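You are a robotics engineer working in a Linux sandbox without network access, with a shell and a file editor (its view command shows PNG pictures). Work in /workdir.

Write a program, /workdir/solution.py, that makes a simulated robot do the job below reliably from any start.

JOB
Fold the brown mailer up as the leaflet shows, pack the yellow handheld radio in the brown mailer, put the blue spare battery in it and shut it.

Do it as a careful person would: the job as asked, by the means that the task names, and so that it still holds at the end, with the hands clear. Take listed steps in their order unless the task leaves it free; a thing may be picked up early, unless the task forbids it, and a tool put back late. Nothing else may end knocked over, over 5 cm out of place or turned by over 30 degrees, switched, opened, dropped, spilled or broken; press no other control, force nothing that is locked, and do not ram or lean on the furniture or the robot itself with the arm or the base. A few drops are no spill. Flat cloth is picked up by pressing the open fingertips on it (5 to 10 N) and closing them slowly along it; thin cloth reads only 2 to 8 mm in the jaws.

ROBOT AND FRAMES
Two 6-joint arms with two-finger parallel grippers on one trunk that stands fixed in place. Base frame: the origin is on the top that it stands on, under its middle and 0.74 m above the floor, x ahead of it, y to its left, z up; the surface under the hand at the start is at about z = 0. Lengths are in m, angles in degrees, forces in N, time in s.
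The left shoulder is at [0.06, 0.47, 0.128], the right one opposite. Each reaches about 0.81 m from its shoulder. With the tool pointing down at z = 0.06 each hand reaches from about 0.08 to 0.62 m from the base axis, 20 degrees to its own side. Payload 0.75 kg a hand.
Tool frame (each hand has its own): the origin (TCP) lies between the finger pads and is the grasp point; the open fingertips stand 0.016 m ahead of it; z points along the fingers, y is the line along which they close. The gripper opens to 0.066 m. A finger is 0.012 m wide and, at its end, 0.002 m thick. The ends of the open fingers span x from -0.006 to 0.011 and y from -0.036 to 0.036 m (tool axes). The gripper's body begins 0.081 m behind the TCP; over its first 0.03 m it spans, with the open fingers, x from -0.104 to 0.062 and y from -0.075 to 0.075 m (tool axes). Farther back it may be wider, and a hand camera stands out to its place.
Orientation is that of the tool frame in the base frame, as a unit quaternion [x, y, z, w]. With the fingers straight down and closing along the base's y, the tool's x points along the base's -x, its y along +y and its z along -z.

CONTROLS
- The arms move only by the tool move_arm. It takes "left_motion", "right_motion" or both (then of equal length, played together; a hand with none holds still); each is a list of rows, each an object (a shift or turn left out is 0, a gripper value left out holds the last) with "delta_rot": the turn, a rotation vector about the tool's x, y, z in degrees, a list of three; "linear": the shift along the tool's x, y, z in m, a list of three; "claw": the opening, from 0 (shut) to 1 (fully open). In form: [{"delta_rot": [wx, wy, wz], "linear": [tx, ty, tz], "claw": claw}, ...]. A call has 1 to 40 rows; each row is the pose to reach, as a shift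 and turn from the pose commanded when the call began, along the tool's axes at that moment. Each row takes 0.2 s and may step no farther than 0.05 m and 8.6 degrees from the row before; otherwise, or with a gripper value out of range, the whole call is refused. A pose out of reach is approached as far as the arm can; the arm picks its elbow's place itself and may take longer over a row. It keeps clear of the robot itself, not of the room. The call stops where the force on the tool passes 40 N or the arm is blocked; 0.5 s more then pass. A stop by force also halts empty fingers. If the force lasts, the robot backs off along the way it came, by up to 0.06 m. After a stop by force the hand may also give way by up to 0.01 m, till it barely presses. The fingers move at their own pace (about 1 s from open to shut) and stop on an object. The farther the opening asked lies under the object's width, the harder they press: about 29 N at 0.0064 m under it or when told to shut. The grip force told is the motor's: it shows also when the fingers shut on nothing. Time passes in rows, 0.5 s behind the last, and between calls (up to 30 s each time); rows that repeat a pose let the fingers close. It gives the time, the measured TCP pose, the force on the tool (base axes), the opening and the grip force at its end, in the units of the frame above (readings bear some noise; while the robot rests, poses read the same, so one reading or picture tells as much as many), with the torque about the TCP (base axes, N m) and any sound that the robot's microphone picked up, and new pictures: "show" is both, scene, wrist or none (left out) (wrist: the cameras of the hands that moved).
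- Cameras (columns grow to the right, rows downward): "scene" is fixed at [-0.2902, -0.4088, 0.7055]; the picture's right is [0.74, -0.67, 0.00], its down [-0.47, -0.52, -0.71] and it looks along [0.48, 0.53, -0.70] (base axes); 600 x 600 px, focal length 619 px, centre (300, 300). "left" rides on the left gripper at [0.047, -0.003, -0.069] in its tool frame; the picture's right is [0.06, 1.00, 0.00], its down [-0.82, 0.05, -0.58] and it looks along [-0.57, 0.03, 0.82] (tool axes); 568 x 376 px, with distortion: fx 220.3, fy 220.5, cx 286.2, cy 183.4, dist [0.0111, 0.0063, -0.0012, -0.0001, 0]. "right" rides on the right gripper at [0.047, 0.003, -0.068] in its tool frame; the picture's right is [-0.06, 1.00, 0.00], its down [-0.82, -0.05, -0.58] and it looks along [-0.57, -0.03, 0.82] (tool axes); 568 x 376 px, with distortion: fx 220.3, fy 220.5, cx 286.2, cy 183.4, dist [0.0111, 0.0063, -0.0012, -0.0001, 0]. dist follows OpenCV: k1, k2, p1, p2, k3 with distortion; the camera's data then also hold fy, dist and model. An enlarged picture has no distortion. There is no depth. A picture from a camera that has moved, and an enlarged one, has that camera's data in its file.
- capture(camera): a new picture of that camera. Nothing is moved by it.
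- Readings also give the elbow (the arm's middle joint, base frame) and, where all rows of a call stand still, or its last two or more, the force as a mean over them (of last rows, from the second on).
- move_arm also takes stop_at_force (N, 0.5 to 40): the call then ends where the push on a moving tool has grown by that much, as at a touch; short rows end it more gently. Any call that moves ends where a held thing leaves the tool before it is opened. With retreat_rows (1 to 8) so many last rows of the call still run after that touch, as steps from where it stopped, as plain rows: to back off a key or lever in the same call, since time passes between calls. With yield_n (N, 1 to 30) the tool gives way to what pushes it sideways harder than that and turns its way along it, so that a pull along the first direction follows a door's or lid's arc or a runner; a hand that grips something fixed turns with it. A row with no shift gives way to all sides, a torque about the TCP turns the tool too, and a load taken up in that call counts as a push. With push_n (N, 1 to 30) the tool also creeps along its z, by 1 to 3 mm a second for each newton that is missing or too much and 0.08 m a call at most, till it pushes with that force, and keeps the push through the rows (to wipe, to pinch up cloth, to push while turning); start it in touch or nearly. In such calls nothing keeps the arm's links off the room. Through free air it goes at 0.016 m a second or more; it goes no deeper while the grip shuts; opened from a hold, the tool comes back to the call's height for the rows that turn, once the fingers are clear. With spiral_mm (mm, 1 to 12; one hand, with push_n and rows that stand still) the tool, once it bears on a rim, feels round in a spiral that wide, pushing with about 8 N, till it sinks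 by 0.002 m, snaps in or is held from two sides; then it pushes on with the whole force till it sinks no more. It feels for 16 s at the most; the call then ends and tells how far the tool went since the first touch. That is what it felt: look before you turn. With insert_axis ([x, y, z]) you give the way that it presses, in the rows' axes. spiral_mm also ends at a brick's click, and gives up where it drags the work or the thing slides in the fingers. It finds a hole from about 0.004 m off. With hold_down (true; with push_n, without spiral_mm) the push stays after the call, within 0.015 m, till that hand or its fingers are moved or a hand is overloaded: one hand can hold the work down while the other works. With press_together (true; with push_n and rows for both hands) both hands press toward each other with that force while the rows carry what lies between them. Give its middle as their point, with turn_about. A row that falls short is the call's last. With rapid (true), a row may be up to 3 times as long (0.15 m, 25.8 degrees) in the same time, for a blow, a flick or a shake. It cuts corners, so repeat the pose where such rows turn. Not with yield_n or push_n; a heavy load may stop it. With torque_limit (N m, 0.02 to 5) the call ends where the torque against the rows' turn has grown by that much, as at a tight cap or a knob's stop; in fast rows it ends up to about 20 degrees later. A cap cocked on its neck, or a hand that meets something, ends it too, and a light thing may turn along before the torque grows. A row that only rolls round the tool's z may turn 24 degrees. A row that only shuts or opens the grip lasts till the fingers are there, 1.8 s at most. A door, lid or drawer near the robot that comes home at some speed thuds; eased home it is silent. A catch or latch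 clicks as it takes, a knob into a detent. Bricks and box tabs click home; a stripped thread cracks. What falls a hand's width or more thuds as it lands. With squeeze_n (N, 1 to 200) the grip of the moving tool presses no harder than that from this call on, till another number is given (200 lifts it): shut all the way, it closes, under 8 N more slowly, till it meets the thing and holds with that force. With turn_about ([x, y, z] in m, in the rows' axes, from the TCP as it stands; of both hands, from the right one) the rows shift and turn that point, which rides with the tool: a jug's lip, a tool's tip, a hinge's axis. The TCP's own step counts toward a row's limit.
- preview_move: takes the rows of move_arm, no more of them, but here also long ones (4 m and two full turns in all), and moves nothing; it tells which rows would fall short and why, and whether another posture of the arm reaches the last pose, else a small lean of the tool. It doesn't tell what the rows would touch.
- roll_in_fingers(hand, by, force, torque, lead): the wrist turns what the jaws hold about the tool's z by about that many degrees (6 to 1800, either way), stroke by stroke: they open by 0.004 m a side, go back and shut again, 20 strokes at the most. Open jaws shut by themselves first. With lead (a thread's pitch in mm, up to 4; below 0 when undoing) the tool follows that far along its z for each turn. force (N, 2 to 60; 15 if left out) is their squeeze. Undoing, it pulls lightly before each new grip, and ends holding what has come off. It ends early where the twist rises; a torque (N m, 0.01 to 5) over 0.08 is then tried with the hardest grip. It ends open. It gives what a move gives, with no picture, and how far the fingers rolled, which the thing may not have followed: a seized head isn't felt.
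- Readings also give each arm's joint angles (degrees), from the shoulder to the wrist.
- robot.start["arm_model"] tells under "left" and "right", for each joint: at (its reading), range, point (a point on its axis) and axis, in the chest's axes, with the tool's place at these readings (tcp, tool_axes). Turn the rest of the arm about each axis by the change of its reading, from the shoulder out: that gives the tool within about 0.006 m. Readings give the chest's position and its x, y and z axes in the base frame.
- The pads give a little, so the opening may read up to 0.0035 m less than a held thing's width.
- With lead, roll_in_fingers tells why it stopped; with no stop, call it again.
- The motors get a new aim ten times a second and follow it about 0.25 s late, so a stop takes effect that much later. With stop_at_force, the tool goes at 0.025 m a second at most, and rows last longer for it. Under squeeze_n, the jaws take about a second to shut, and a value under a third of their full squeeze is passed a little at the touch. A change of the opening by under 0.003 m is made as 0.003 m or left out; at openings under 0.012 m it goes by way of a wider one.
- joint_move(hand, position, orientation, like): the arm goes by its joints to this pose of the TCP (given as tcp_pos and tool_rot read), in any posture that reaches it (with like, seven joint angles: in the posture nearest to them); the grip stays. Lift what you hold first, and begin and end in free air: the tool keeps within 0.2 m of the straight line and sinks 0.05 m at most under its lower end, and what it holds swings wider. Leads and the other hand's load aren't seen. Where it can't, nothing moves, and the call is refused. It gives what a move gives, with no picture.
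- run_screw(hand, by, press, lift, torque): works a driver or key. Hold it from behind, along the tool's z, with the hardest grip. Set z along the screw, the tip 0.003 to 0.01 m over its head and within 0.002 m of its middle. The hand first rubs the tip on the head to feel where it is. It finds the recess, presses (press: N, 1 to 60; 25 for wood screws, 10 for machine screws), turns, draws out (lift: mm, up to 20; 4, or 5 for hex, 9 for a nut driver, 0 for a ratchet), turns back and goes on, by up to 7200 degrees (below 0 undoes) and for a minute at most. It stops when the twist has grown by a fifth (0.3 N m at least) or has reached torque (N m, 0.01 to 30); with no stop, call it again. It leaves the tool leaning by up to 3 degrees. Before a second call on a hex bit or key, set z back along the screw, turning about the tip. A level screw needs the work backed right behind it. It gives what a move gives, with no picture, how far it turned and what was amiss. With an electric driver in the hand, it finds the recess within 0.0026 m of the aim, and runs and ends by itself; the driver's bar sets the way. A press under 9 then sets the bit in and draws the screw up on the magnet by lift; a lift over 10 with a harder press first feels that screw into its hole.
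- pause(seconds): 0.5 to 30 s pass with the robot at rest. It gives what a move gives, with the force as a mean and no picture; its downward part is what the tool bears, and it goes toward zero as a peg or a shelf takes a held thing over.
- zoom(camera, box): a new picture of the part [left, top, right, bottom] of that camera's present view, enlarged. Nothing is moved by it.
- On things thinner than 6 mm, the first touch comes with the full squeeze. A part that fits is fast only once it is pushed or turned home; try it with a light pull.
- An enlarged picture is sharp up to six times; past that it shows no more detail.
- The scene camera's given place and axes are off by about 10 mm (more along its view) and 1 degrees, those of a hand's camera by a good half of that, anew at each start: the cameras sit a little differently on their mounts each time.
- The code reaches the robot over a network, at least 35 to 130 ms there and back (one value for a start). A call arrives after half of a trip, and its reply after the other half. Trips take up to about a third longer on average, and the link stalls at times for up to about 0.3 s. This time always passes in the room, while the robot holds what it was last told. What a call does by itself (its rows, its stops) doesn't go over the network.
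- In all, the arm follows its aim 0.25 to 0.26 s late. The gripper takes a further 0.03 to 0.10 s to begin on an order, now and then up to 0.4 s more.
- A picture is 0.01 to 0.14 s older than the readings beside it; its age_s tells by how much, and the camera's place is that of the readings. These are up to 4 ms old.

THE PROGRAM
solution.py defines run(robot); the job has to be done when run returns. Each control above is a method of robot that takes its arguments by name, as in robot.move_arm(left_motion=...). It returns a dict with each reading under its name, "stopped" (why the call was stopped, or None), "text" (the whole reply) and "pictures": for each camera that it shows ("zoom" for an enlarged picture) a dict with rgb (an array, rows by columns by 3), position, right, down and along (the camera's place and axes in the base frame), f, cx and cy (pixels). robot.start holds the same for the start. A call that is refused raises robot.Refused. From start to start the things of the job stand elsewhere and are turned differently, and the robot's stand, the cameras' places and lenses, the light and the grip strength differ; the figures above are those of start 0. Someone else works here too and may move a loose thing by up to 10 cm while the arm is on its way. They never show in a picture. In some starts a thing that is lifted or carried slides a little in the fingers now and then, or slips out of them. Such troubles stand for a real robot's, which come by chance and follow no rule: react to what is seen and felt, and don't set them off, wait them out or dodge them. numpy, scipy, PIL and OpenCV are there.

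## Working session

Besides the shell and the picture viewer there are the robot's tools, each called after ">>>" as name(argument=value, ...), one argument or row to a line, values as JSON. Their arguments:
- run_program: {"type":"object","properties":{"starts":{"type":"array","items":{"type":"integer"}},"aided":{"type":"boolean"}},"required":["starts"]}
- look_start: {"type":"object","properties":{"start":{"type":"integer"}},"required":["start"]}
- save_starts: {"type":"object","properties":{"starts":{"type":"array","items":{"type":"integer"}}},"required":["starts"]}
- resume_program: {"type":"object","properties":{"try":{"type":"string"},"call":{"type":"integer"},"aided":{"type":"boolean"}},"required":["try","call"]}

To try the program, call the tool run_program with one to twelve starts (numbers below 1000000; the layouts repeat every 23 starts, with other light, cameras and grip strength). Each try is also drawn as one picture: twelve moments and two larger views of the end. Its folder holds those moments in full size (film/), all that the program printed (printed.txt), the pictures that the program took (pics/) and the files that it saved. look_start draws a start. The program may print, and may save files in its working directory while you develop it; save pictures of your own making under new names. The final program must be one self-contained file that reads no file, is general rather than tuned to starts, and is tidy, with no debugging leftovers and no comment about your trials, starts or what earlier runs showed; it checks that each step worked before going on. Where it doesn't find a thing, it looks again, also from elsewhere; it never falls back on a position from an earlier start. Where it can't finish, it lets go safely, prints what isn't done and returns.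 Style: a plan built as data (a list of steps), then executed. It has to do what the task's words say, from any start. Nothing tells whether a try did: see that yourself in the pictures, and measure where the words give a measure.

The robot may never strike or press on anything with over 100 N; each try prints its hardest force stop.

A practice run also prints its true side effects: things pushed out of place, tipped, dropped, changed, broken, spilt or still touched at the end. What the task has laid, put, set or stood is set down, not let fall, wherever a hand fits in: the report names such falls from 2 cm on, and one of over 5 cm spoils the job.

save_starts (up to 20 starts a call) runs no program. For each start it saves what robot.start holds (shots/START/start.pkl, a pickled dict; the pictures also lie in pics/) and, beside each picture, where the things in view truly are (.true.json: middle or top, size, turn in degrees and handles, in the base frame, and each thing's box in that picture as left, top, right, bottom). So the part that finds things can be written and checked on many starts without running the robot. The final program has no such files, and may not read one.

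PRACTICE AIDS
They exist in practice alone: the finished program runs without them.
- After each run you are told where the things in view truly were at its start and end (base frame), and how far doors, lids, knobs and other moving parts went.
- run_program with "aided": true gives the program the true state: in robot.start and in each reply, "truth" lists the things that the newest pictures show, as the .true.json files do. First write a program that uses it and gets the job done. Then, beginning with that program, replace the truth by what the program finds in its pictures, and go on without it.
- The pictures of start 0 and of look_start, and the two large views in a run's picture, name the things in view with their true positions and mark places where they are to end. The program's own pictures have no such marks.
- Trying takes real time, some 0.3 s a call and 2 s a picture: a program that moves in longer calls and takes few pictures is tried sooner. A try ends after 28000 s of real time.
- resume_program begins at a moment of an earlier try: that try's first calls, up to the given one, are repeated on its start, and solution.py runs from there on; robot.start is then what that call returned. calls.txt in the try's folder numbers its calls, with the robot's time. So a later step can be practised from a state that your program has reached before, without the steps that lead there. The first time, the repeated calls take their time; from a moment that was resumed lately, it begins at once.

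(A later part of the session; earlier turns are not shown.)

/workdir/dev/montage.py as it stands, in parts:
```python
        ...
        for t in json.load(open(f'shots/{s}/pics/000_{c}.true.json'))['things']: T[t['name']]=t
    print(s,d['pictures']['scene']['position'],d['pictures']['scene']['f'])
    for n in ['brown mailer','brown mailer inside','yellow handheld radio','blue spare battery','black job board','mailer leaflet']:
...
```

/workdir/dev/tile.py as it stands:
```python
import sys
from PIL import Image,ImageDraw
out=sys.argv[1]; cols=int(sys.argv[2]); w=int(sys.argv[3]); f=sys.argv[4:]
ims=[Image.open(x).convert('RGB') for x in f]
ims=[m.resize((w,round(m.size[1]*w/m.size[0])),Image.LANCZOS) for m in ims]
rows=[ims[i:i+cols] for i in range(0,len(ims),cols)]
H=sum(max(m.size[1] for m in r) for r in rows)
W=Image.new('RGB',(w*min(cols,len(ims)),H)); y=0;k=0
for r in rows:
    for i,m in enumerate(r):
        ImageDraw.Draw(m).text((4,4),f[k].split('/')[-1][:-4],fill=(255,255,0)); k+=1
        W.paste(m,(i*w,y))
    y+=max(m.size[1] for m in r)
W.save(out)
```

View /workdir/tmp/a.png

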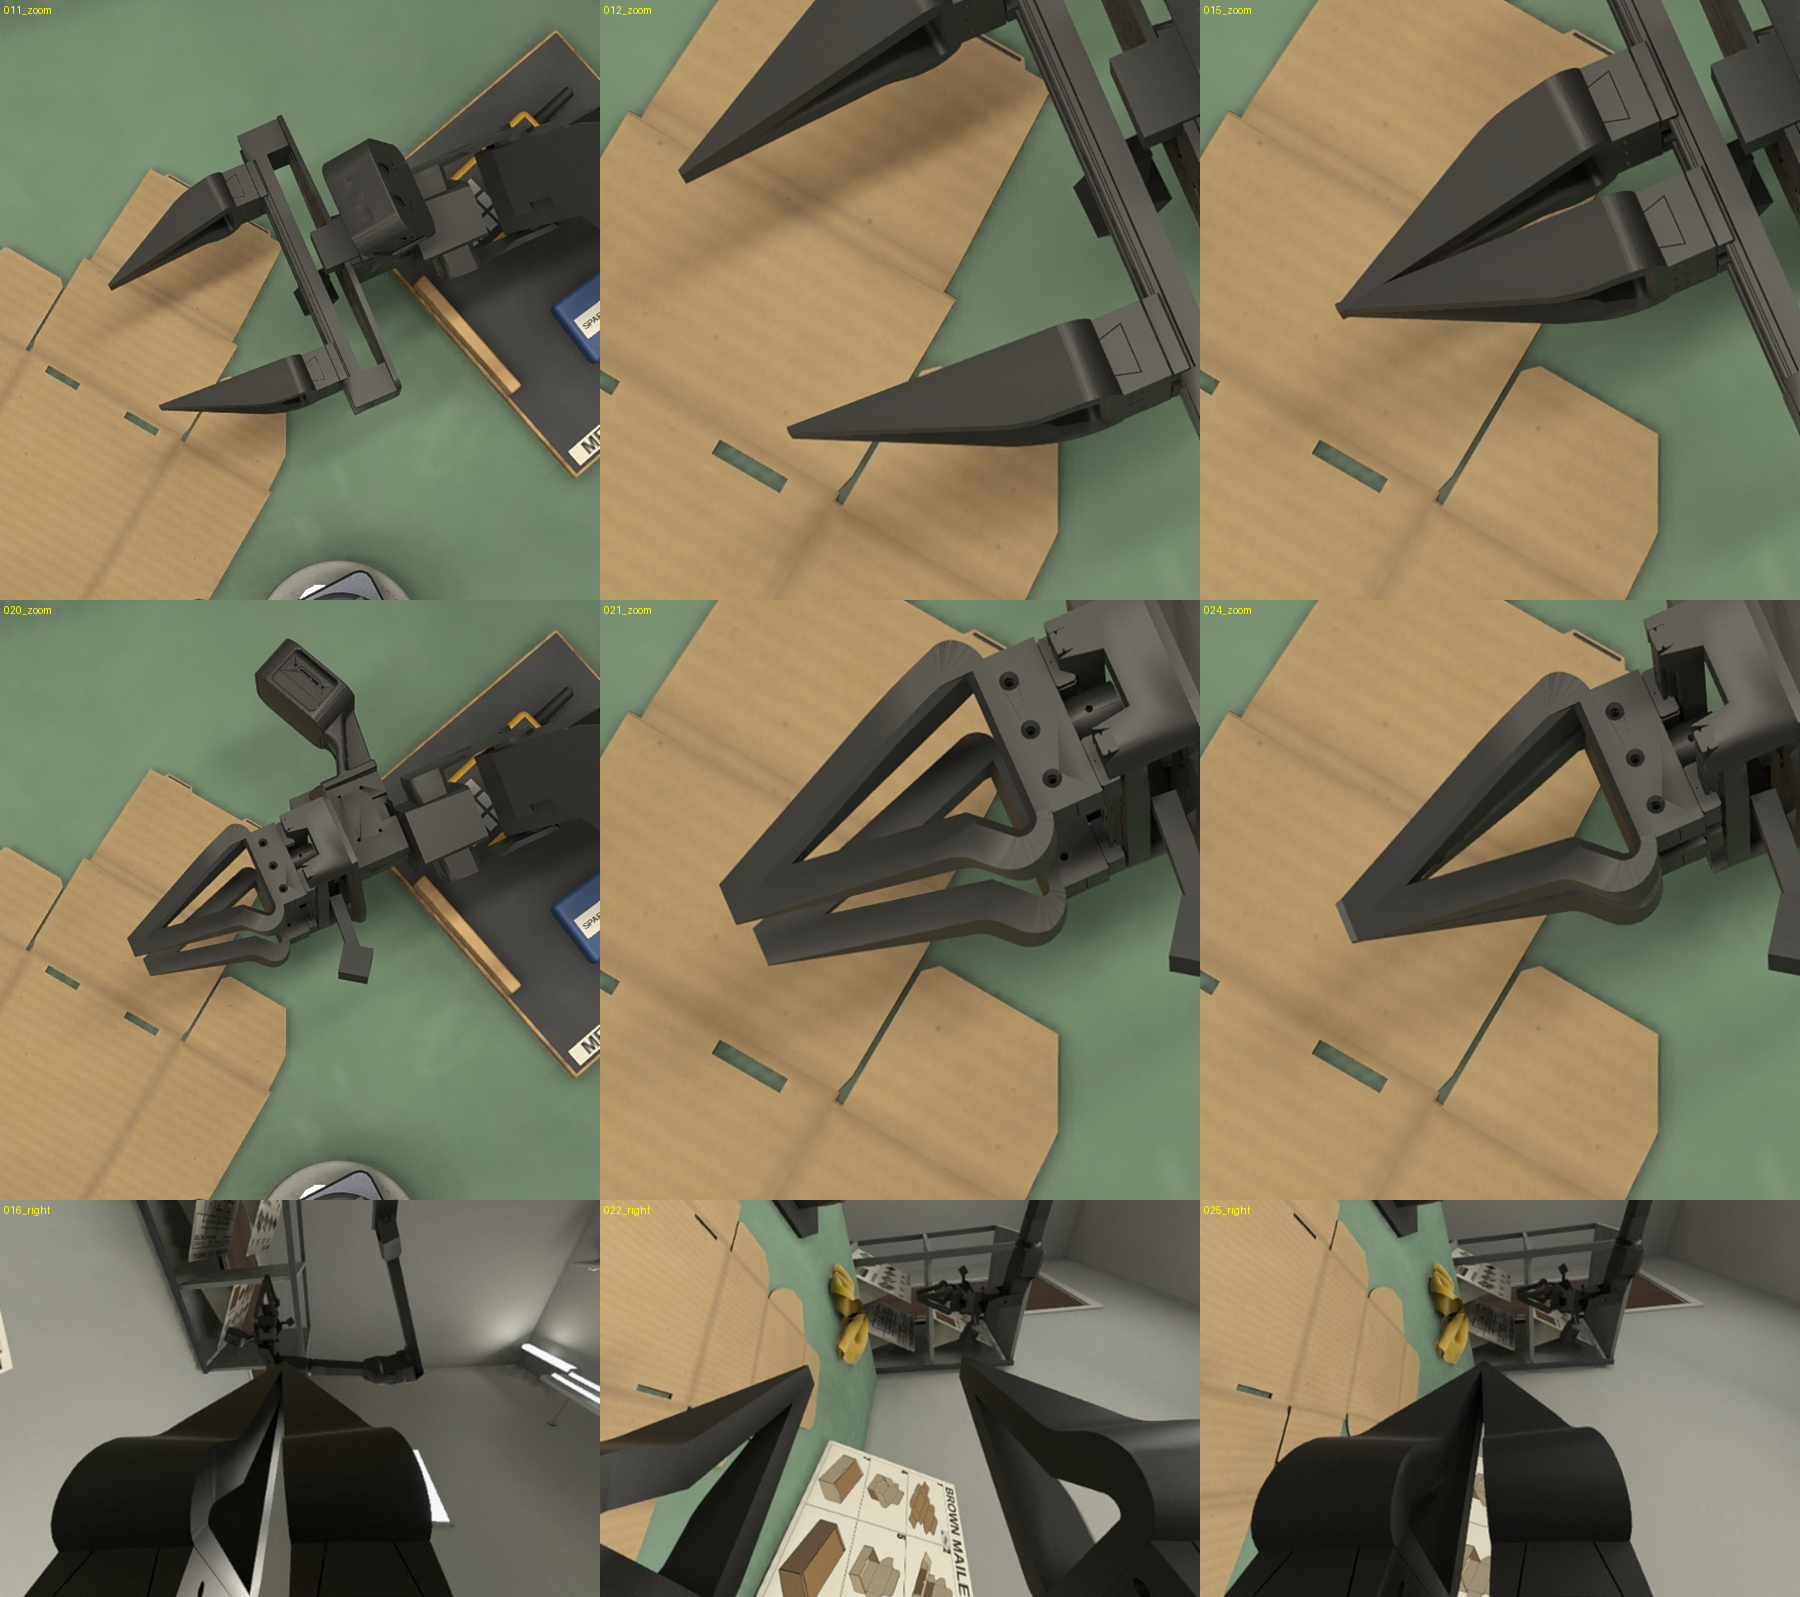

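```bash
cd /workdir; cat > dev/rect.py <<'E'
import json,numpy as np,cv2
from PIL import Image
def load(f):
    p=json.load(open(f+'.json')); p={k:(np.array(v) if isinstance(v,list) else v) for k,v in p.items()}
    p['rgb']=np.array(Image.open(f+'.png').convert('RGB')); return p
def proj(p,X):
    d=np.array(X)-p['position']; z=d@p['along']
    return np.stack([p['cx']+p['f']*(d@p['right'])/z,p['cy']+p['f']*(d@p['down'])/z],-1)
def rect(p,c,yaw,u0,u1,v0,v1,s):
    a=np.radians(yaw+90); eu=np.array([np.cos(a),np.sin(a),0]); ev=np.array([-np.sin(a),np.cos(a),0])
    U,V=np.meshgrid(np.arange(u0,u1,1/s),np.arange(v1,v0,-1/s))
    X=np.array([c[0],c[1],0.003])+U[...,None]*eu/1e3+V[...,None]*ev/1e3
    m=proj(p,X).astype(np.float32)-0.5
    return cv2.remap(p['rgb'],m[...,0],m[...,1],cv2.INTER_CUBIC)
if __name__=='__main__':
    ims=[]
    for k in (4,6):
        p=load(f'runs/005_start7/pics/00{k}_zoom')
        im=rect(p,[0.153,0.131],-57,-140,300,-250,30,4).astype(np.float32)
        ims.append(im)
    im=np.where(ims[1].min(2,keepdims=True)>0,ims[1],ims[0]).astype(np.uint8)
    for u in range(-140,300,20):
        x=(u+140)*4; cv2.line(im,(x,0),(x,im.shape[0]),(0,0,255) if u%100==0 else (255,255,255),1) if u%100==0 else cv2.line(im,(x,0),(x,20),(255,255,255),1); cv2.putText(im,str(u),(x+2,30),0,0.45,(255,255,0),1)
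    for v in range(-240,30,20):
        y=(30-v)*4; cv2.line(im,(0,y),(im.shape[1] if v%100==0 else 20,y),(0,0,255),1); cv2.putText(im,str(v),(22,y+4),0,0.45,(255,255,0),1)
    Image.fromarray(im).save('tmp/a.png')
E
python3 dev/rect.py
```

```text
(no output)
```

View /workdir/tmp/a.png

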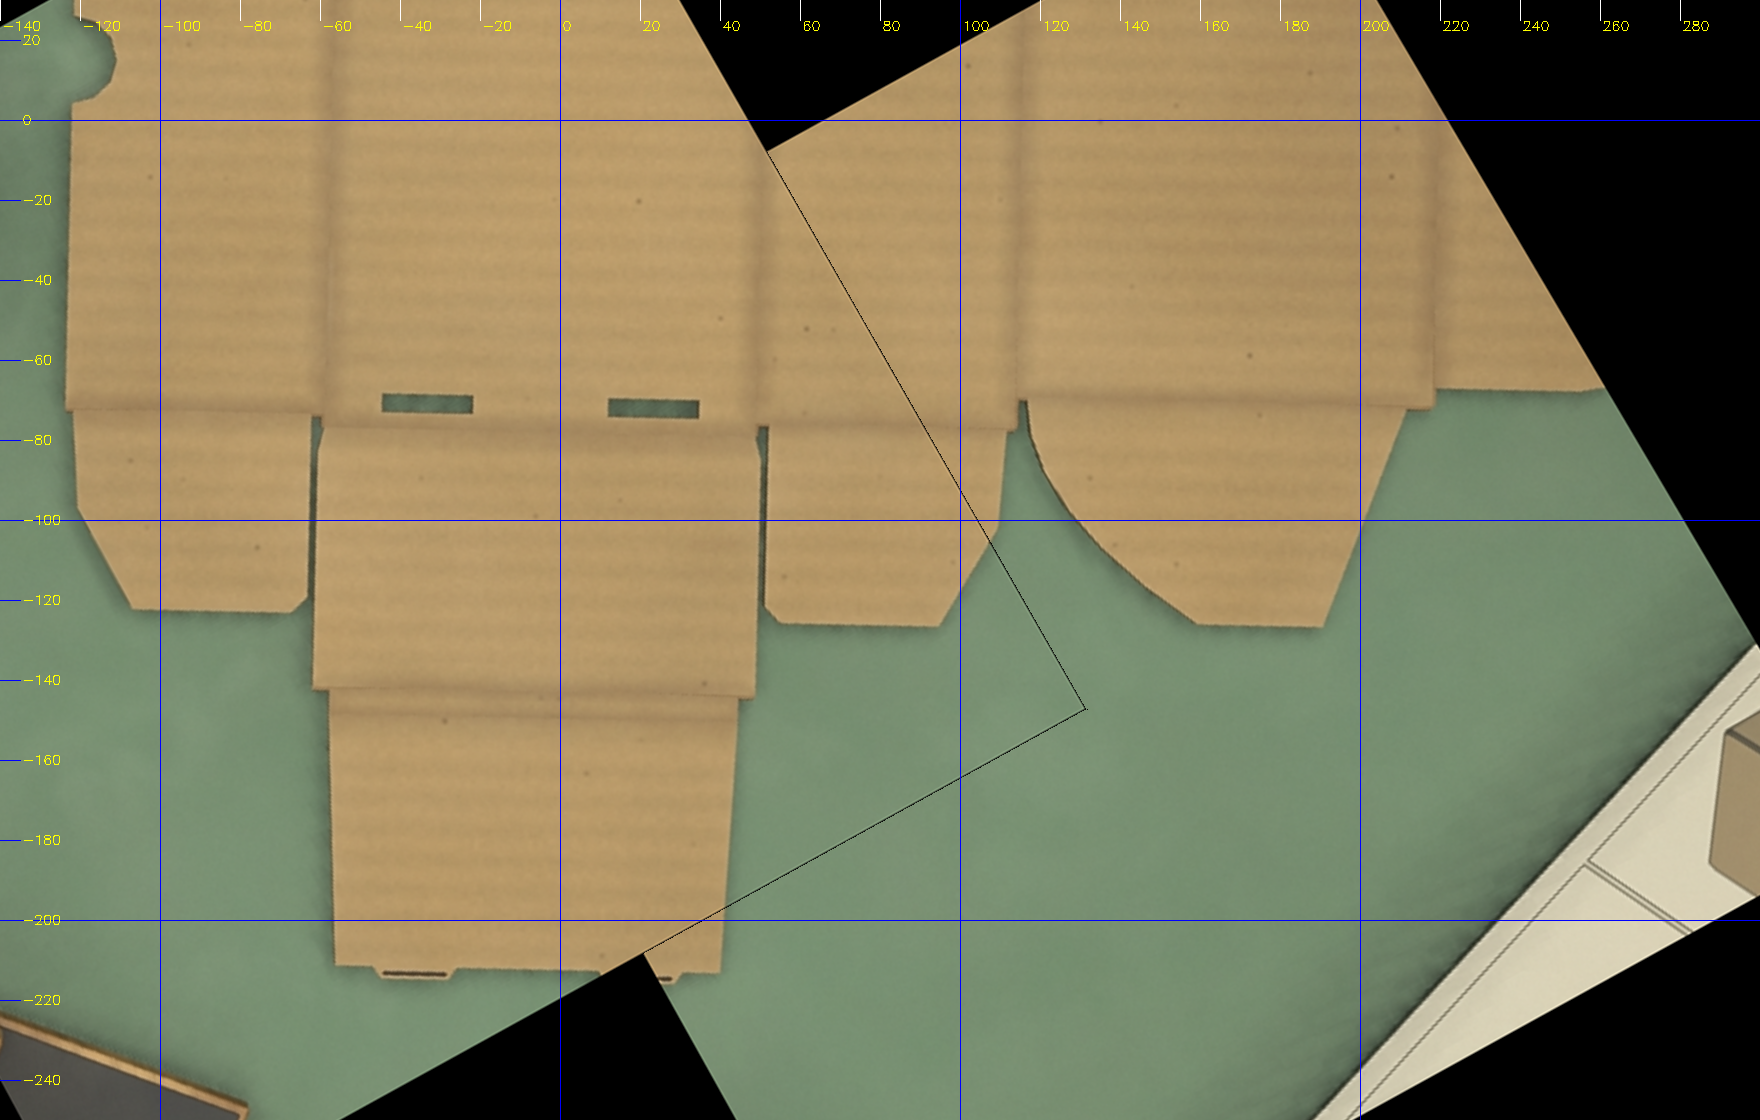

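```bash
cd /workdir; cat > dev/lib0.py <<'E'
import numpy as np, json, pickle
from scipy.spatial.transform import Rotation as Rot, Slerp
np.set_printoptions(precision=1,suppress=True,linewidth=200)
def unit(v): v=np.array(v,float); return v/np.linalg.norm(v)
def ori(z,y):
    z=unit(z); y=np.array(y,float); y=unit(y-z*(y@z)); return np.c_[np.cross(y,z),y,z]
def proj(p,X):
    d=np.array(X)-p['position']; z=d@p['along']
    return np.array([p['cx']+p['f']*(d@p['right'])/z,p['cy']+p['f']*(d@p['down'])/z])
class Bot:
    def __init__(s,robot):
        s.r=robot; s.last=robot.start; s.cmd={}; s.claw={}; s.T={}; s.scene=None
        for h in ('left','right'):
            s.cmd[h]=s.read(h); s.claw[h]=1.0
        s.note(robot.start)
    def note(s,r):
        if 'left_tcp_pos' in r: s.last=r
        for t in r.get('truth',[]) or []: s.T[t['name'].replace('brown mailer ','')]=t
        if 'scene' in r.get('pictures',{}): s.scene=r['pictures']['scene']
        return r
    def read(s,h): return np.array(s.last[h+'_tcp_pos']),Rot.from_quat(s.last[h+'_tool_rot']).as_matrix()
    def jm(s,h,p,R,**k):
        s.note(s.r.joint_move(hand=h,position=[float(x) for x in p],orientation=list(Rot.from_matrix(R).as_quat()),**k)); s.cmd[h]=(np.array(p,float),R)
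    def move(s,step=0.02,ang=6,hold=0,**k):
        """left=[(p,R,claw),...]"""
        paths={h:k.pop(h) for h in ('left','right') if h in k}
        n=max(len(v) for v in paths.values()); cur={h:(*s.cmd[h],s.claw[h]) for h in paths}; rows={h:[] for h in paths}
        for i in range(n):
            tg={}
            for h,v in paths.items():
                w=v[min(i,len(v)-1)]; tg[h]=tuple(c if x is None else x for x,c in zip(w,cur[h]))
            m=max(1,*[int(np.ceil(max(np.linalg.norm(tg[h][0]-cur[h][0])/step,np.degrees(Rot.from_matrix(cur[h][1].T@tg[h][1]).magnitude())/ang)-1e-6)) for h in paths])
            for h in paths:
                rv=Rot.from_matrix(cur[h][1].T@tg[h][1]).as_rotvec()
                for j in range(1,m+1):
                    t=j/m; rows[h].append((cur[h][0]+(tg[h][0]-cur[h][0])*t,cur[h][1]@Rot.from_rotvec(rv*t).as_matrix(),cur[h][2]+(tg[h][2]-cur[h][2])*t))
                cur[h]=tg[h]
        for h in paths: rows[h]+=[rows[h][-1]]*hold
        N=len(rows[h])
        for a in range(0,N,40):
            kw={}
            for h in paths:
                p0,R0=s.cmd[h]
                kw[h+'_motion']=[{'linear':[float(x) for x in R0.T@(p-p0)],'delta_rot':[float(x) for x in Rot.from_matrix(R0.T@R).as_rotvec(degrees=True)],'claw':float(c)} for p,R,c in rows[h][a:a+40]]
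            r=s.note(s.r.move_arm(**kw,**k))
            for h in paths:
                p,R,c=rows[h][a:a+40][-1]; s.cmd[h]=(p,R); s.claw[h]=c
            extra=[l for l in r['text'].split('\n') if not l.startswith(('time_s','left_','right_','chest','left joints','right joints'))]
            if extra: print('   !!',extra)
            if r['stopped']:
                for h in paths: s.cmd[h]=s.read(h)
                break
        return r
    def say(s,tag,hs=('left','right')):
        o=f"{tag} t={s.last['time_s']}"
        for h in hs:
            p,R=s.read(h); o+=f" | {h[0]} p{p*1e3} err{(p-s.cmd[h][0])*1e3} F{np.array(s.last.get(h+'_mean force',s.last[h+'_contact_force']))} w{s.last[h+'_gripper_width']*1e3:.1f}"
        print(o)
    def zoom(s,X,half):
        p=s.scene; c=proj(p,X); h=half*p['f']/((np.array(X)-p['position'])@p['along'])
        c=np.clip(c,h,600-h)
        return s.note(s.r.zoom(camera='scene',box=[int(c[0]-h),int(c[1]-h),int(c[0]+h),int(c[1]+h)]))
    def cap(s,c): return s.note(s.r.capture(camera=c))
    def angles(s):
        print('      ',{k:t['now'] for k,t in s.T.items() if 'now' in t and abs(t['now'])>0.5},s.T['brown mailer']['centre'],s.T['brown mailer']['yaw'],s.T['brown mailer']['tilt'])
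    def frame(s):
        m=s.T['brown mailer']; a=np.radians(m['yaw']+90)
        s.MR=np.array([[np.cos(a),-np.sin(a),0],[np.sin(a),np.cos(a),0],[0,0,1]]); s.Mp=np.array([m['centre'][0],m['centre'][1],0])
    def P(s,u,v,z): return s.Mp+s.MR@np.array([u,v,z])/1e3
    def pose(s,tip,z,y,off=(0,0,16),claw=None):
        R=s.MR@ori(z,y); return (s.P(*tip)-R@np.array(off)/1e3,R,claw)
E
cat > dev/e1.py <<'E'
def run(robot):
    b=Bot(robot); b.frame()
    S,C=np.sin,np.cos
    t=np.radians(20)
    L=lambda z:b.pose((0,20,z),(0,-S(t),-C(t)),(0,1,0),claw=0)
    b.jm('left',*L(100)[:2])
    t2=np.radians(40)
    # lower finger is on the -y side
    Rr=lambda v,z,c=1:b.pose((0,v,z),(0,S(t2),-C(t2)),(0,1,0),off=(0,-34*c,16),claw=c)
    b.jm('right',*Rr(-240,80)[:2]); b.say('above')
    b.move(left=[L(30)],right=[Rr(-240,30)]); b.say('near')
    for z in (20,15,10,5,0,-5,-10):
        b.move(left=[L(z)],right=[Rr(-240,max(z,0))],hold=3); b.say(f'z{z}')
    b.zoom(b.P(0,-220,10),0.06); b.cap('right')
    for v in (-230,-225,-220,-215,-210):
        b.move(right=[Rr(v,0)],hold=3); b.say(f'v{v}',['right'])
    b.zoom(b.P(0,-220,10),0.06); b.angles()
    for v,z in ((-210,10),(-208,20),(-204,35),(-190,50),(-170,50)):
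        b.move(right=[Rr(v,z)],step=0.005,hold=3); b.say(f'v{v} z{z}',['right'])
        b.zoom(b.P(0,-180,30),0.1); b.angles()
E
cat > dev/mk.sh <<'E'
#!/bin/bash
cat "$@" > /workdir/solution.py
E
chmod +x dev/mk.sh; dev/mk.sh dev/lib0.py dev/e1.py
```

```text
(no output)
```

>>> run_program(
  starts=[21],
  aided=true,
)

```text
start 21: the program ran to its end; ended at 33 s after 28 calls; force stops 0; side effects: parcel is still touched; picture: runs/006_start21/film.png
truly, at the start (base frame, m): brown mailer middle [0.154, 0.099, 0.002], turned -94.0 degrees; yellow handheld radio middle [0.199, -0.24, 0.021], turned -82.0 degrees; brown mailer inside top [0.158, 0.099, 0.003], turned -94.0 degrees; blue spare battery middle [0.098, -0.246, 0.019], turned -89.0 degrees; brown mailer lid middle [0.325, 0.087, 0.002], turned to -0.0 degrees (shut 90.0, open 0.0); brown mailer tuck flap middle [0.406, 0.082, 0.002], turned to -0.0 degrees (shut 90.0, open 0.0); brown mailer right lid wing middle [0.318, -0.016, 0.002], turned to 0.0 degrees (shut 90.0, open 0.0); brown mailer back wall middle [0.24, 0.093, 0.002], turned to -0.0 degrees (shut 90.0, open 0.0); brown mailer left lid wing middle [0.332, 0.19, 0.002], turned to 0.0 degrees (shut 90.0, open 0.0); brown mailer right back ear middle [0.231, -0.018, 0.002], turned to 0.0 degrees (shut 90.0, open 0.0); mailer leaflet middle [0.57, 0.116, 0.133], turned -99.0 degrees; brown mailer left back ear middle [0.246, 0.204, 0.002], turned to 0.0 degrees (shut 90.0, open 0.0); brown mailer right outer wall middle [0.145, -0.024, 0.002], turned to -0.0 degrees (shut 90.0, open 0.0); brown mailer left outer wall middle [0.162, 0.222, 0.002], turned to -0.0 degrees (shut 90.0, open 0.0); brown mailer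 right wall top middle [0.143, -0.06, 0.002], turned to 0.0 degrees (shut 90.0, open 0.0); brown mailer left wall top middle [0.165, 0.258, 0.002], turned to 0.0 degrees (shut 90.0, open 0.0)
truly, at the end (base frame, m): brown mailer middle [0.156, 0.091, 0.002], turned -94.0 degrees; yellow handheld radio middle [0.199, -0.24, 0.021], turned -82.0 degrees; brown mailer inside top [0.16, 0.091, 0.003], turned -94.0 degrees; blue spare battery middle [0.099, -0.246, 0.019], turned -89.0 degrees; brown mailer right wall top middle [0.146, -0.068, 0.002], turned to -0.0 degrees (shut 90.0, open 0.0); brown mailer right outer wall middle [0.148, -0.032, 0.002], turned to 0.0 degrees (shut 90.0, open 0.0); brown mailer right inner wall middle [0.143, -0.103, 0.002], turned to 0.0 degrees (shut 90.0, open 0.0); brown mailer back wall middle [0.243, 0.086, 0.002], turned to 0.0 degrees (shut 90.0, open 0.0); brown mailer left outer wall middle [0.164, 0.215, 0.002], turned to 0.0 degrees (shut 90.0, open 0.0); brown mailer front wall middle [0.07, 0.097, 0.002], turned to 0.1 degrees (shut 90.0, open 0.0); brown mailer left back ear middle [0.248, 0.197, 0.002], turned to 0.0 degrees (shut 90.0, open 0.0); brown mailer left front ear middle [0.078, 0.208, 0.002], turned to 0.0 degrees (shut 90.0, open 0.0); brown mailer right front ear middle [0.064, -0.014, 0.002], turned to 0.0 degrees (shut 90.0, open 0.0); brown mailer right back ear middle [0.234, -0.025, 0.002], turned to 0.2 degrees (shut 90.0, open 0.0); brown mailer left wall top middle [0.166, 0.25, 0.002], turned to -0.0 degrees (shut 90.0, open 0.0); brown mailer left inner wall middle [0.169, 0.285, 0.002], turned to -0.0 degrees (shut 90.0, open 0.0)
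truly, parts that move: brown mailer lid turns from 90 (shut) to 0 (open) degrees: -0 at the start, -0 to -0 on the way, -0 at the end; brown mailer tuck flap turns from 90 (shut) to 0 (open) degrees: -0 at the start, -0 to -0 on the way, -0 at the end; brown mailer right lid wing turns from 90 (shut) to 0 (open) degrees: 0 at the start, 0 to 0 on the way, 0 at the end; brown mailer back wall turns from 90 (shut) to 0 (open) degrees: -0 at the start, -0 to -0 on the way, 0 at the end; brown mailer left lid wing turns from 90 (shut) to 0 (open) degrees: 0 at the start, 0 to 0 on the way, 0 at the end; brown mailer right back ear turns from 90 (shut) to 0 (open) degrees: 0 at the start, 0 to 0.2 on the way, 0.2 at the end; brown mailer left back ear turns from 90 (shut) to 0 (open) degrees: 0 at the start, 0 to 0 on the way, 0 at the end; brown mailer right outer wall turns from 90 (shut) to 0 (open) degrees: -0 at the start, -0 to 0.1 on the way, 0 at the end
above t=4.5 | l p[156.9 126.  107.5] err[ 1.1  1.6 -7.5] F[ 1.4 -3.6 -0.9] w66.0 | r p[ 139.4 -126.9  106.7] err[ 1.  -2.2 -7.4] F[ 0.2  3.4 -0.2] w66.0
near t=5.9 | l p[157.5 126.1  44.2] err[ 1.7  1.7 -0.8] F[ 0.8 -0.3  1.9] w0.0 | r p[ 139.8 -125.6   63.3] err[ 1.4 -0.9 -0.8] F[0.8 1.  1.6] w66.0
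z20 t=7.3 | l p[157.3 126.1  33. ] err[ 1.5  1.7 -2. ] F[ 0.6 -1.   2.2] w0.0 | r p[ 139.4 -126.2   52.8] err[ 1.  -1.5 -1.3] F[0.7 0.2 1. ] w66.0
z15 t=8.7 | l p[157.8 125.4  28.5] err[ 2.   1.  -1.5] F[ 0.6 -0.8  2.4] w0.0 | r p[ 139.5 -126.4   48.4] err[ 1.1 -1.7 -0.7] F[ 0.7 -0.3  1.1] w66.0
z10 t=10.2 | l p[157.3 125.9  23.1] err[ 1.5  1.5 -1.9] F[ 0.5 -0.9  2. ] w0.0 | r p[ 139.8 -125.3   45.3] err[ 1.4 -0.6  1.2] F[ 0.1 -1.4  4.9] w65.8
z5 t=11.6 | l p[157.  126.3  18.4] err[ 1.2  1.9 -1.6] F[ 0.3 -0.9  2.1] w0.0 | r p[ 140.1 -124.    42. ] err[1.7 0.7 2.9] F[-0.2 -3.7  8.8] w65.5
z0 t=13.0 | l p[157.3 124.6  16.1] err[1.5 0.2 1.1] F[-0.3  2.   8.8] w0.0 | r p[ 140.2 -122.5   38.2] err[1.8 2.2 4.1] F[-0.4 -4.1 11.2] w65.0
z-5 t=14.4 | l p[157.8 122.4  16.1] err[ 2.  -2.   6.1] F[-1.6  6.2 18.2] w0.0 | r p[ 139.9 -123.1   37.7] err[1.5 1.6 3.6] F[-0.1 -2.5  9.5] w64.8
z-10 t=15.8 | l p[158.6 119.5  15.9] err[ 2.8 -4.9 10.9] F[-2.1  8.9 25.4] w0.0 | r p[ 139.9 -123.1   37.7] err[1.5 1.6 3.6] F[-0.1 -0.7  8.1] w64.8
v-230 t=17.5 | r p[ 140.1 -116.9   35.2] err[ 1.  -2.2  1.1] F[-1.6 -6.6 10.1] w65.0
v-225 t=18.9 | r p[ 140.1 -112.9   34.2] err[ 0.7 -3.2  0.1] F[-1.2 -5.6  7.2] w65.3
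v-220 t=20.3 | r p[ 140.3 -108.6   33.4] err[ 0.5 -3.9 -0.7] F[-0.8 -5.2  5.4] w65.5
v-215 t=21.7 | r p[ 140.6 -104.    32.9] err[ 0.5 -4.2 -1.2] F[-1.1 -6.   6.1] w65.5
v-210 t=23.1 | r p[141.6 -99.   32.8] err[ 1.1 -4.2 -1.3] F[-1.2 -6.6  6.2] w65.5
       {} [0.156, 0.092, 0.002] -94.0 0
v-210 z10 t=24.8 | r p[140.6 -99.9  34.7] err[ 0.1 -5.1 -9.4] F[ 0.8  2.  -0.5] w66.0
       {} [0.156, 0.092, 0.002] -94.0 0
v-208 z20 t=26.7 | r p[ 140.7 -100.2   41.9] err[  0.1  -7.4 -12.2] F[-0.1  0.8 -1.2] w66.0
       {} [0.156, 0.092, 0.002] -94.0 0
v-204 z35 t=28.9 | r p[140.8 -96.7  56.2] err[ -0.1  -7.9 -12.9] F[-0.1  0.4 -2.1] w66.0
       {} [0.156, 0.091, 0.002] -94.0 0
v-190 z50 t=31.2 | r p[141.8 -81.5  72.1] err[ -0.   -6.7 -12. ] F[ 0.3 -0.7 -2.3] w66.0
       {} [0.156, 0.091, 0.002] -94.0 0
v-170 z50 t=33.3 | r p[143.6 -61.2  76.5] err[ 0.4 -6.3 -7.6] F[-0.2 -3.6  0. ] w66.0
       {} [0.156, 0.091, 0.002] -94.0 0
```

```bash
cd /workdir; python3 dev/tile.py tmp/a.png 3 560 $(ls runs/006_start21/pics/*zoom.png | head -5)  $(ls runs/006_start21/pics/*right.png | tail -1)
```

```text
(no output)
```

View /workdir/tmp/a.png

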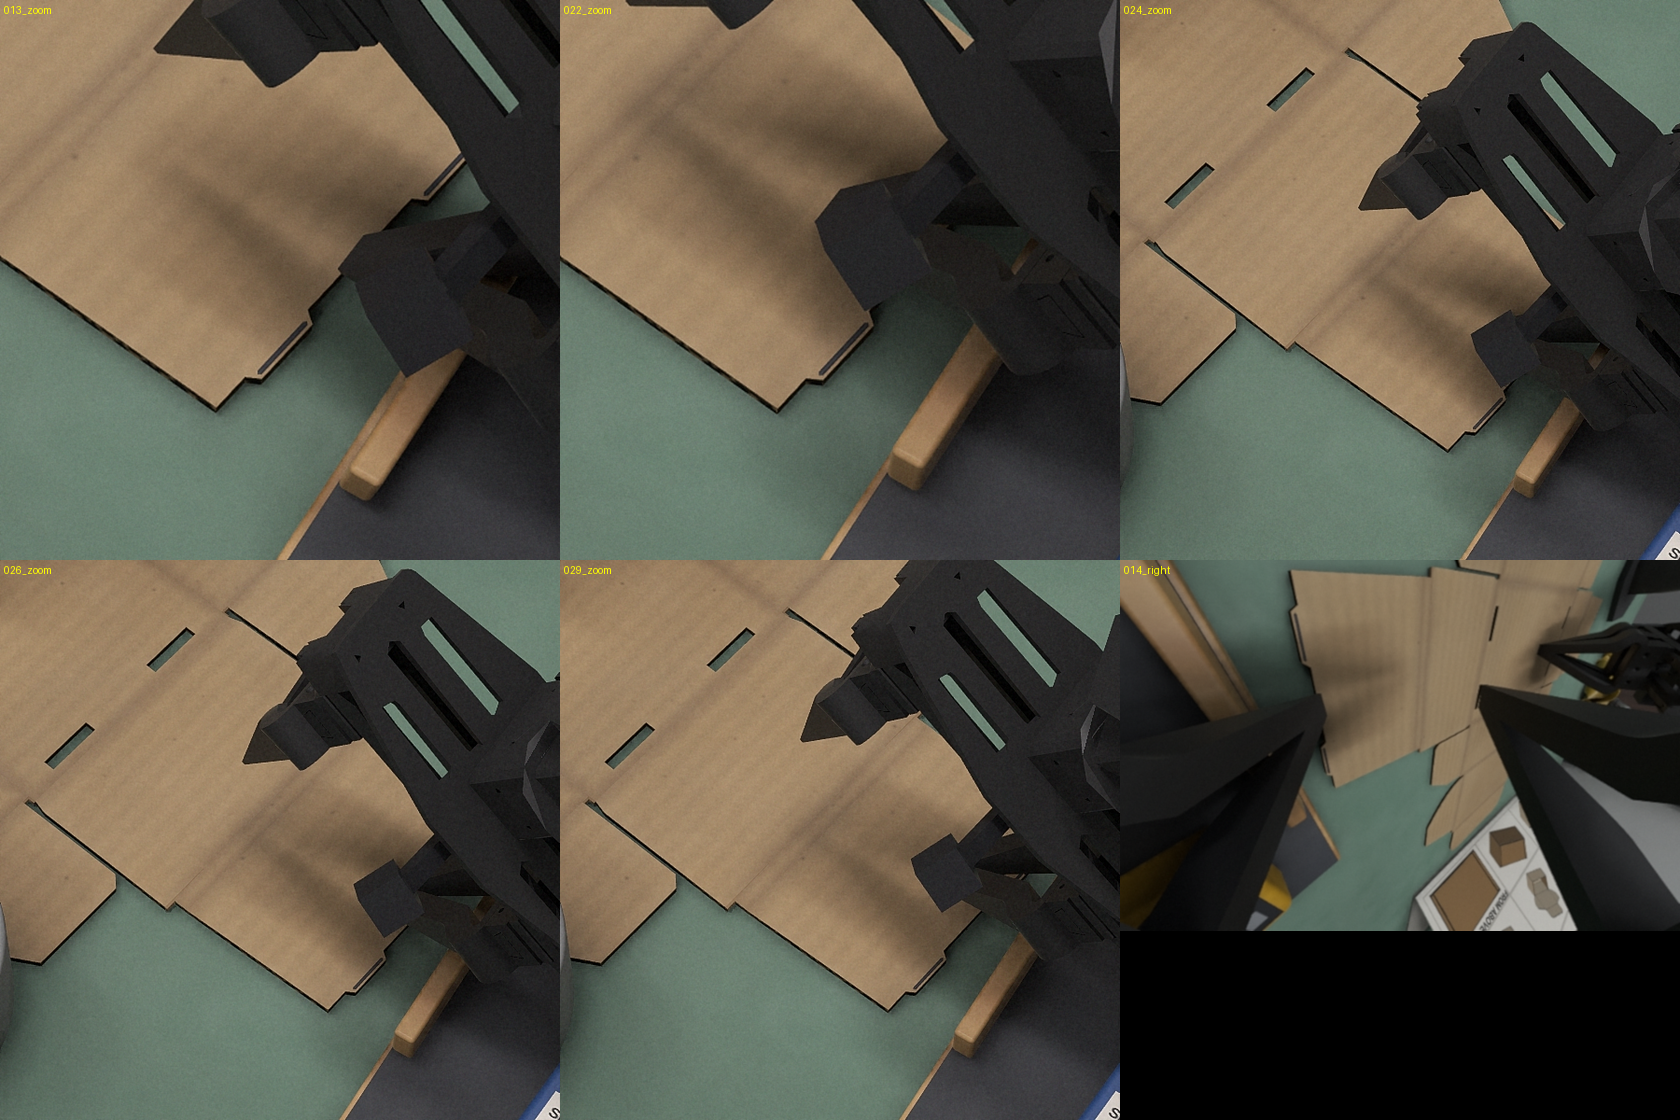

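```bash
cd /workdir; cat > dev/e1.py <<'E'
def run(robot):
    b=Bot(robot); b.frame()
    S,C=np.sin,np.cos
    t=np.radians(10)
    L=lambda z:b.pose((0,20,z),(0,-S(t),-C(t)),(0,1,0),claw=0)
    b.jm('left',*L(100)[:2])
    t2=np.radians(15)
    Rr=lambda v,z,c=1:b.pose((0,v,z),(0,S(t2),-C(t2)),(0,1,0),off=(0,-34*c,16),claw=c)
    b.jm('right',*Rr(-240,80)[:2]); b.say('above')
    b.move(left=[L(30)],right=[Rr(-240,30)]); b.say('near')
    for z in (10,5,0,-5):
        b.move(left=[L(z)],right=[Rr(-240,max(z,0))],hold=3); b.say(f'z{z}')
    b.cap('right')
    for v in (-230,-225,-220,-215,-210):
        b.move(right=[Rr(v,-2)],hold=3); b.say(f'v{v}',['right'])
    b.cap('right'); b.angles()
    for v,z in ((-210,10),(-208,20),(-204,35),(-190,50),(-170,50)):
        b.move(right=[Rr(v,z)],step=0.005,hold=3); b.say(f'v{v} z{z}',['right'])
        b.cap('right'); b.angles()
E
dev/mk.sh dev/lib0.py dev/e1.py
```

```text
(no output)
```

>>> run_program(
  starts=[14],
  aided=true,
)

```text
start 14: the program ran to its end; ended at 29 s after 24 calls; force stops 1, the hardest at 40 N; side effects: parcel is still touched; picture: runs/007_start14/film.png
truly, at the start (base frame, m): brown mailer middle [0.156, 0.147, 0.002], turned -92.0 degrees; yellow handheld radio middle [0.136, -0.223, 0.021], turned -86.0 degrees; brown mailer inside top [0.16, 0.147, 0.003], turned -92.0 degrees; blue spare battery middle [0.035, -0.221, 0.019], turned -93.0 degrees; brown mailer lid middle [0.327, 0.141, 0.002], turned to -0.0 degrees (shut 90.0, open 0.0); brown mailer back wall middle [0.242, 0.144, 0.002], turned to -0.0 degrees (shut 90.0, open 0.0); brown mailer left lid wing middle [0.331, 0.244, 0.002], turned to 0.0 degrees (shut 90.0, open 0.0); brown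 mailer left back ear middle [0.245, 0.255, 0.002], turned to 0.0 degrees (shut 90.0, open 0.0); brown mailer tuck flap middle [0.408, 0.138, 0.002], turned to -0.0 degrees (shut 90.0, open 0.0); brown mailer right lid wing middle [0.323, 0.037, 0.002], turned to 0.0 degrees (shut 90.0, open 0.0); brown mailer right back ear middle [0.237, 0.033, 0.002], turned to 0.0 degrees (shut 90.0, open 0.0); brown mailer left outer wall middle [0.161, 0.271, 0.002], turned to -0.0 degrees (shut 90.0, open 0.0); brown mailer left wall top middle [0.162, 0.307, 0.002], turned to 0.0 degrees (shut 90.0, open 0.0); brown mailer right inner wall middle [0.148, -0.047, 0.002], turned to 0.0 degrees (shut 90.0, open 0.0); mailer leaflet middle [0.565, -0.026, 0.133], turned -82.0 degrees; brown mailer right outer wall middle [0.151, 0.024, 0.002], turned to -0.0 degrees (shut 90.0, open 0.0)
truly, at the end (base frame, m): brown mailer middle [0.158, 0.162, 0.002], turned -93.0 degrees; yellow handheld radio middle [0.136, -0.223, 0.021], turned -86.0 degrees; brown mailer inside top [0.162, 0.162, 0.003], turned -93.0 degrees; blue spare battery middle [0.035, -0.221, 0.019], turned -93.0 degrees; brown mailer right wall top middle [0.151, 0.003, 0.002], turned to 0.0 degrees (shut 90.0, open 0.0); brown mailer right outer wall middle [0.152, 0.039, 0.002], turned to -0.0 degrees (shut 90.0, open 0.0); brown mailer right inner wall middle [0.149, -0.032, 0.002], turned to -0.0 degrees (shut 90.0, open 0.0); brown mailer back wall middle [0.245, 0.158, 0.002], turned to -0.0 degrees (shut 90.0, open 0.0); brown mailer front wall middle [0.072, 0.167, 0.002], turned to 0.1 degrees (shut 90.0, open 0.0); brown mailer left outer wall middle [0.164, 0.286, 0.002], turned to 0.0 degrees (shut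 90.0, open 0.0); brown mailer right back ear middle [0.238, 0.047, 0.002], turned to 0.1 degrees (shut 90.0, open 0.0); brown mailer right front ear middle [0.068, 0.055, 0.002], turned to 0.0 degrees (shut 90.0, open 0.0); brown mailer left back ear middle [0.249, 0.269, 0.002], turned to 0.0 degrees (shut 90.0, open 0.0); brown mailer left front ear middle [0.079, 0.278, 0.002], turned to 0.0 degrees (shut 90.0, open 0.0); brown mailer left wall top middle [0.166, 0.322, 0.002], turned to -0.0 degrees (shut 90.0, open 0.0); brown mailer lid middle [0.33, 0.154, 0.002], turned to 0.0 degrees (shut 90.0, open 0.0)
truly, parts that move: brown mailer lid turns from 90 (shut) to 0 (open) degrees: -0 at the start, -0 to -0 on the way, 0 at the end; brown mailer back wall turns from 90 (shut) to 0 (open) degrees: -0 at the start, -0 to -0 on the way, -0 at the end; brown mailer left lid wing turns from 90 (shut) to 0 (open) degrees: 0 at the start, 0 to 0 on the way, 0 at the end; brown mailer left back ear turns from 90 (shut) to 0 (open) degrees: 0 at the start, 0 to 0 on the way, 0 at the end; brown mailer tuck flap turns from 90 (shut) to 0 (open) degrees: -0 at the start, -0 to -0 on the way, -0 at the end; brown mailer right lid wing turns from 90 (shut) to 0 (open) degrees: 0 at the start, 0 to 0 on the way, 0 at the end; brown mailer right back ear turns from 90 (shut) to 0 (open) degrees: 0 at the start, 0 to 0.1 on the way, 0.1 at the end; brown mailer left outer wall turns from 90 (shut) to 0 (open) degrees: -0 at the start, -0 to 0.1 on the way, 0 at the end
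6.1] F[ 2.3 -2.9  1.1] w65.9 | r p[149.8 -66.2  93.3] err[  1.2  -2.  -11. ] F[2.4 4.3 0. ] w65.9
near t=4.7 | l p[157.8 171.   45.6] err[ 1.   1.2 -0.2] F[-0.3  0.2  1.7] w0.0 | r p[149.8 -64.8  51.8] err[ 1.2 -0.6 -2.5] F[0.3 1.7 2.6] w65.9
z10 t=6.2 | l p[157.5 171.3  24.5] err[ 0.7  1.5 -1.3] F[ 0.1 -0.6  1.6] w0.0 | r p[149.6 -64.9  31.3] err[ 1.  -0.7 -3. ] F[0.2 0.9 1.9] w65.9
z5 t=7.6 | l p[157.1 172.6  18.6] err[ 0.3  2.8 -2.2] F[0.1 0.1 1.6] w0.0 | r p[149.7 -64.6  27.6] err[ 1.1 -0.4 -1.7] F[ 0.2 -0.4  7.5] w65.9
z0 t=9.1 | l p[157.5 172.   17.2] err[0.7 2.2 1.4] F[-0.9  5.3 13.4] w0.0 | r p[149.7 -64.6  27.5] err[ 1.1 -0.4  3.2] F[-0.4 -4.  18.3] w65.9
z-5 t=10.5 | l p[158.1 169.8  17.1] err[1.3 0.  6.3] F[-1.9  8.6 26.8] w0.0 | r p[149.6 -64.7  27.6] err[ 1.  -0.5  3.3] F[-0.5 -5.1 18.7] w65.9
v-230 t=12.1 | r p[149.6 -64.2  26.8] err[  0.6 -10.    4.5] F[ -3.9 -21.9  27.8] w65.9
   !! ['stops so far: 1, the hardest at 40 N', 'stopped in row 3 (right hand): the force on the tool passed its limit at 40 N (the readings are from after the stop); the commanded pose is now the measured one']
v-225 t=13.2 | r p[149.6 -63.8  26.7] err[0. 0. 0.] F[ -3.6 -26.9  29.9] w65.9
   !! ['stops so far: 1, the hardest at 40 N']
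v-220 t=14.9 | r p[151.2 -55.2  26.9] err[  1.9 -11.    4.6] F[ -3.  -18.9  19.6] w65.9
   !! ['stops so far: 1, the hardest at 40 N']
v-215 t=16.3 | r p[152.7 -40.3  28.5] err[ 3.2 -1.1  6.2] F[-0.6 -7.5 10.1] w65.9
   !! ['stops so far: 1, the hardest at 40 N']
v-210 t=17.8 | r p[152.9 -36.7  28.4] err[ 3.2 -2.5  6.1] F[-0.6 -7.5  9. ] w65.9
       {} [0.158, 0.162, 0.002] -93.0 0
   !! ['stops so far: 1, the hardest at 40 N']
v-210 z10 t=19.8 | r p[150.2 -38.9  29.4] err[ 0.5 -4.7 -4.9] F[-0.2 -2.5 -1.5] w65.9
       {} [0.158, 0.162, 0.002] -93.0 0
   !! ['stops so far: 1, the hardest at 40 N']
v-208 z20 t=21.7 | r p[150.4 -37.5  34.1] err[  0.7  -5.3 -10.2] F[ 0.4 -0.4 -3. ] w65.9
       {} [0.158, 0.162, 0.002] -93.0 0
   !! ['stops so far: 1, the hardest at 40 N']
v-204 z35 t=23.9 | r p[149.9 -33.7  48.9] err[  0.   -5.5 -10.4] F[ 0.4 -0.4 -3.2] w65.9
       {} [0.158, 0.162, 0.002] -93.0 0
   !! ['stops so far: 1, the hardest at 40 N']
v-190 z50 t=26.3 | r p[151.5 -19.   71.3] err[ 1.1 -4.8 -3. ] F[-0.7 -3.7 -1.1] w65.9
       {} [0.158, 0.162, 0.002] -93.0 0
   !! ['stops so far: 1, the hardest at 40 N']
v-170 z50 t=28.5 | r p[152.3   2.3  75.7] err[ 1.2 -3.5  1.4] F[-0.7 -5.  -0.1] w65.9
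       {} [0.158, 0.162, 0.002] -93.0 0
```

```bash
cd /workdir; d=$(ls -d runs/* | tail -1); python3 dev/tile.py tmp/a.png 3 568 $(ls $d/pics/*right.png | tail -7|head -6)
```

```text
(no output)
```

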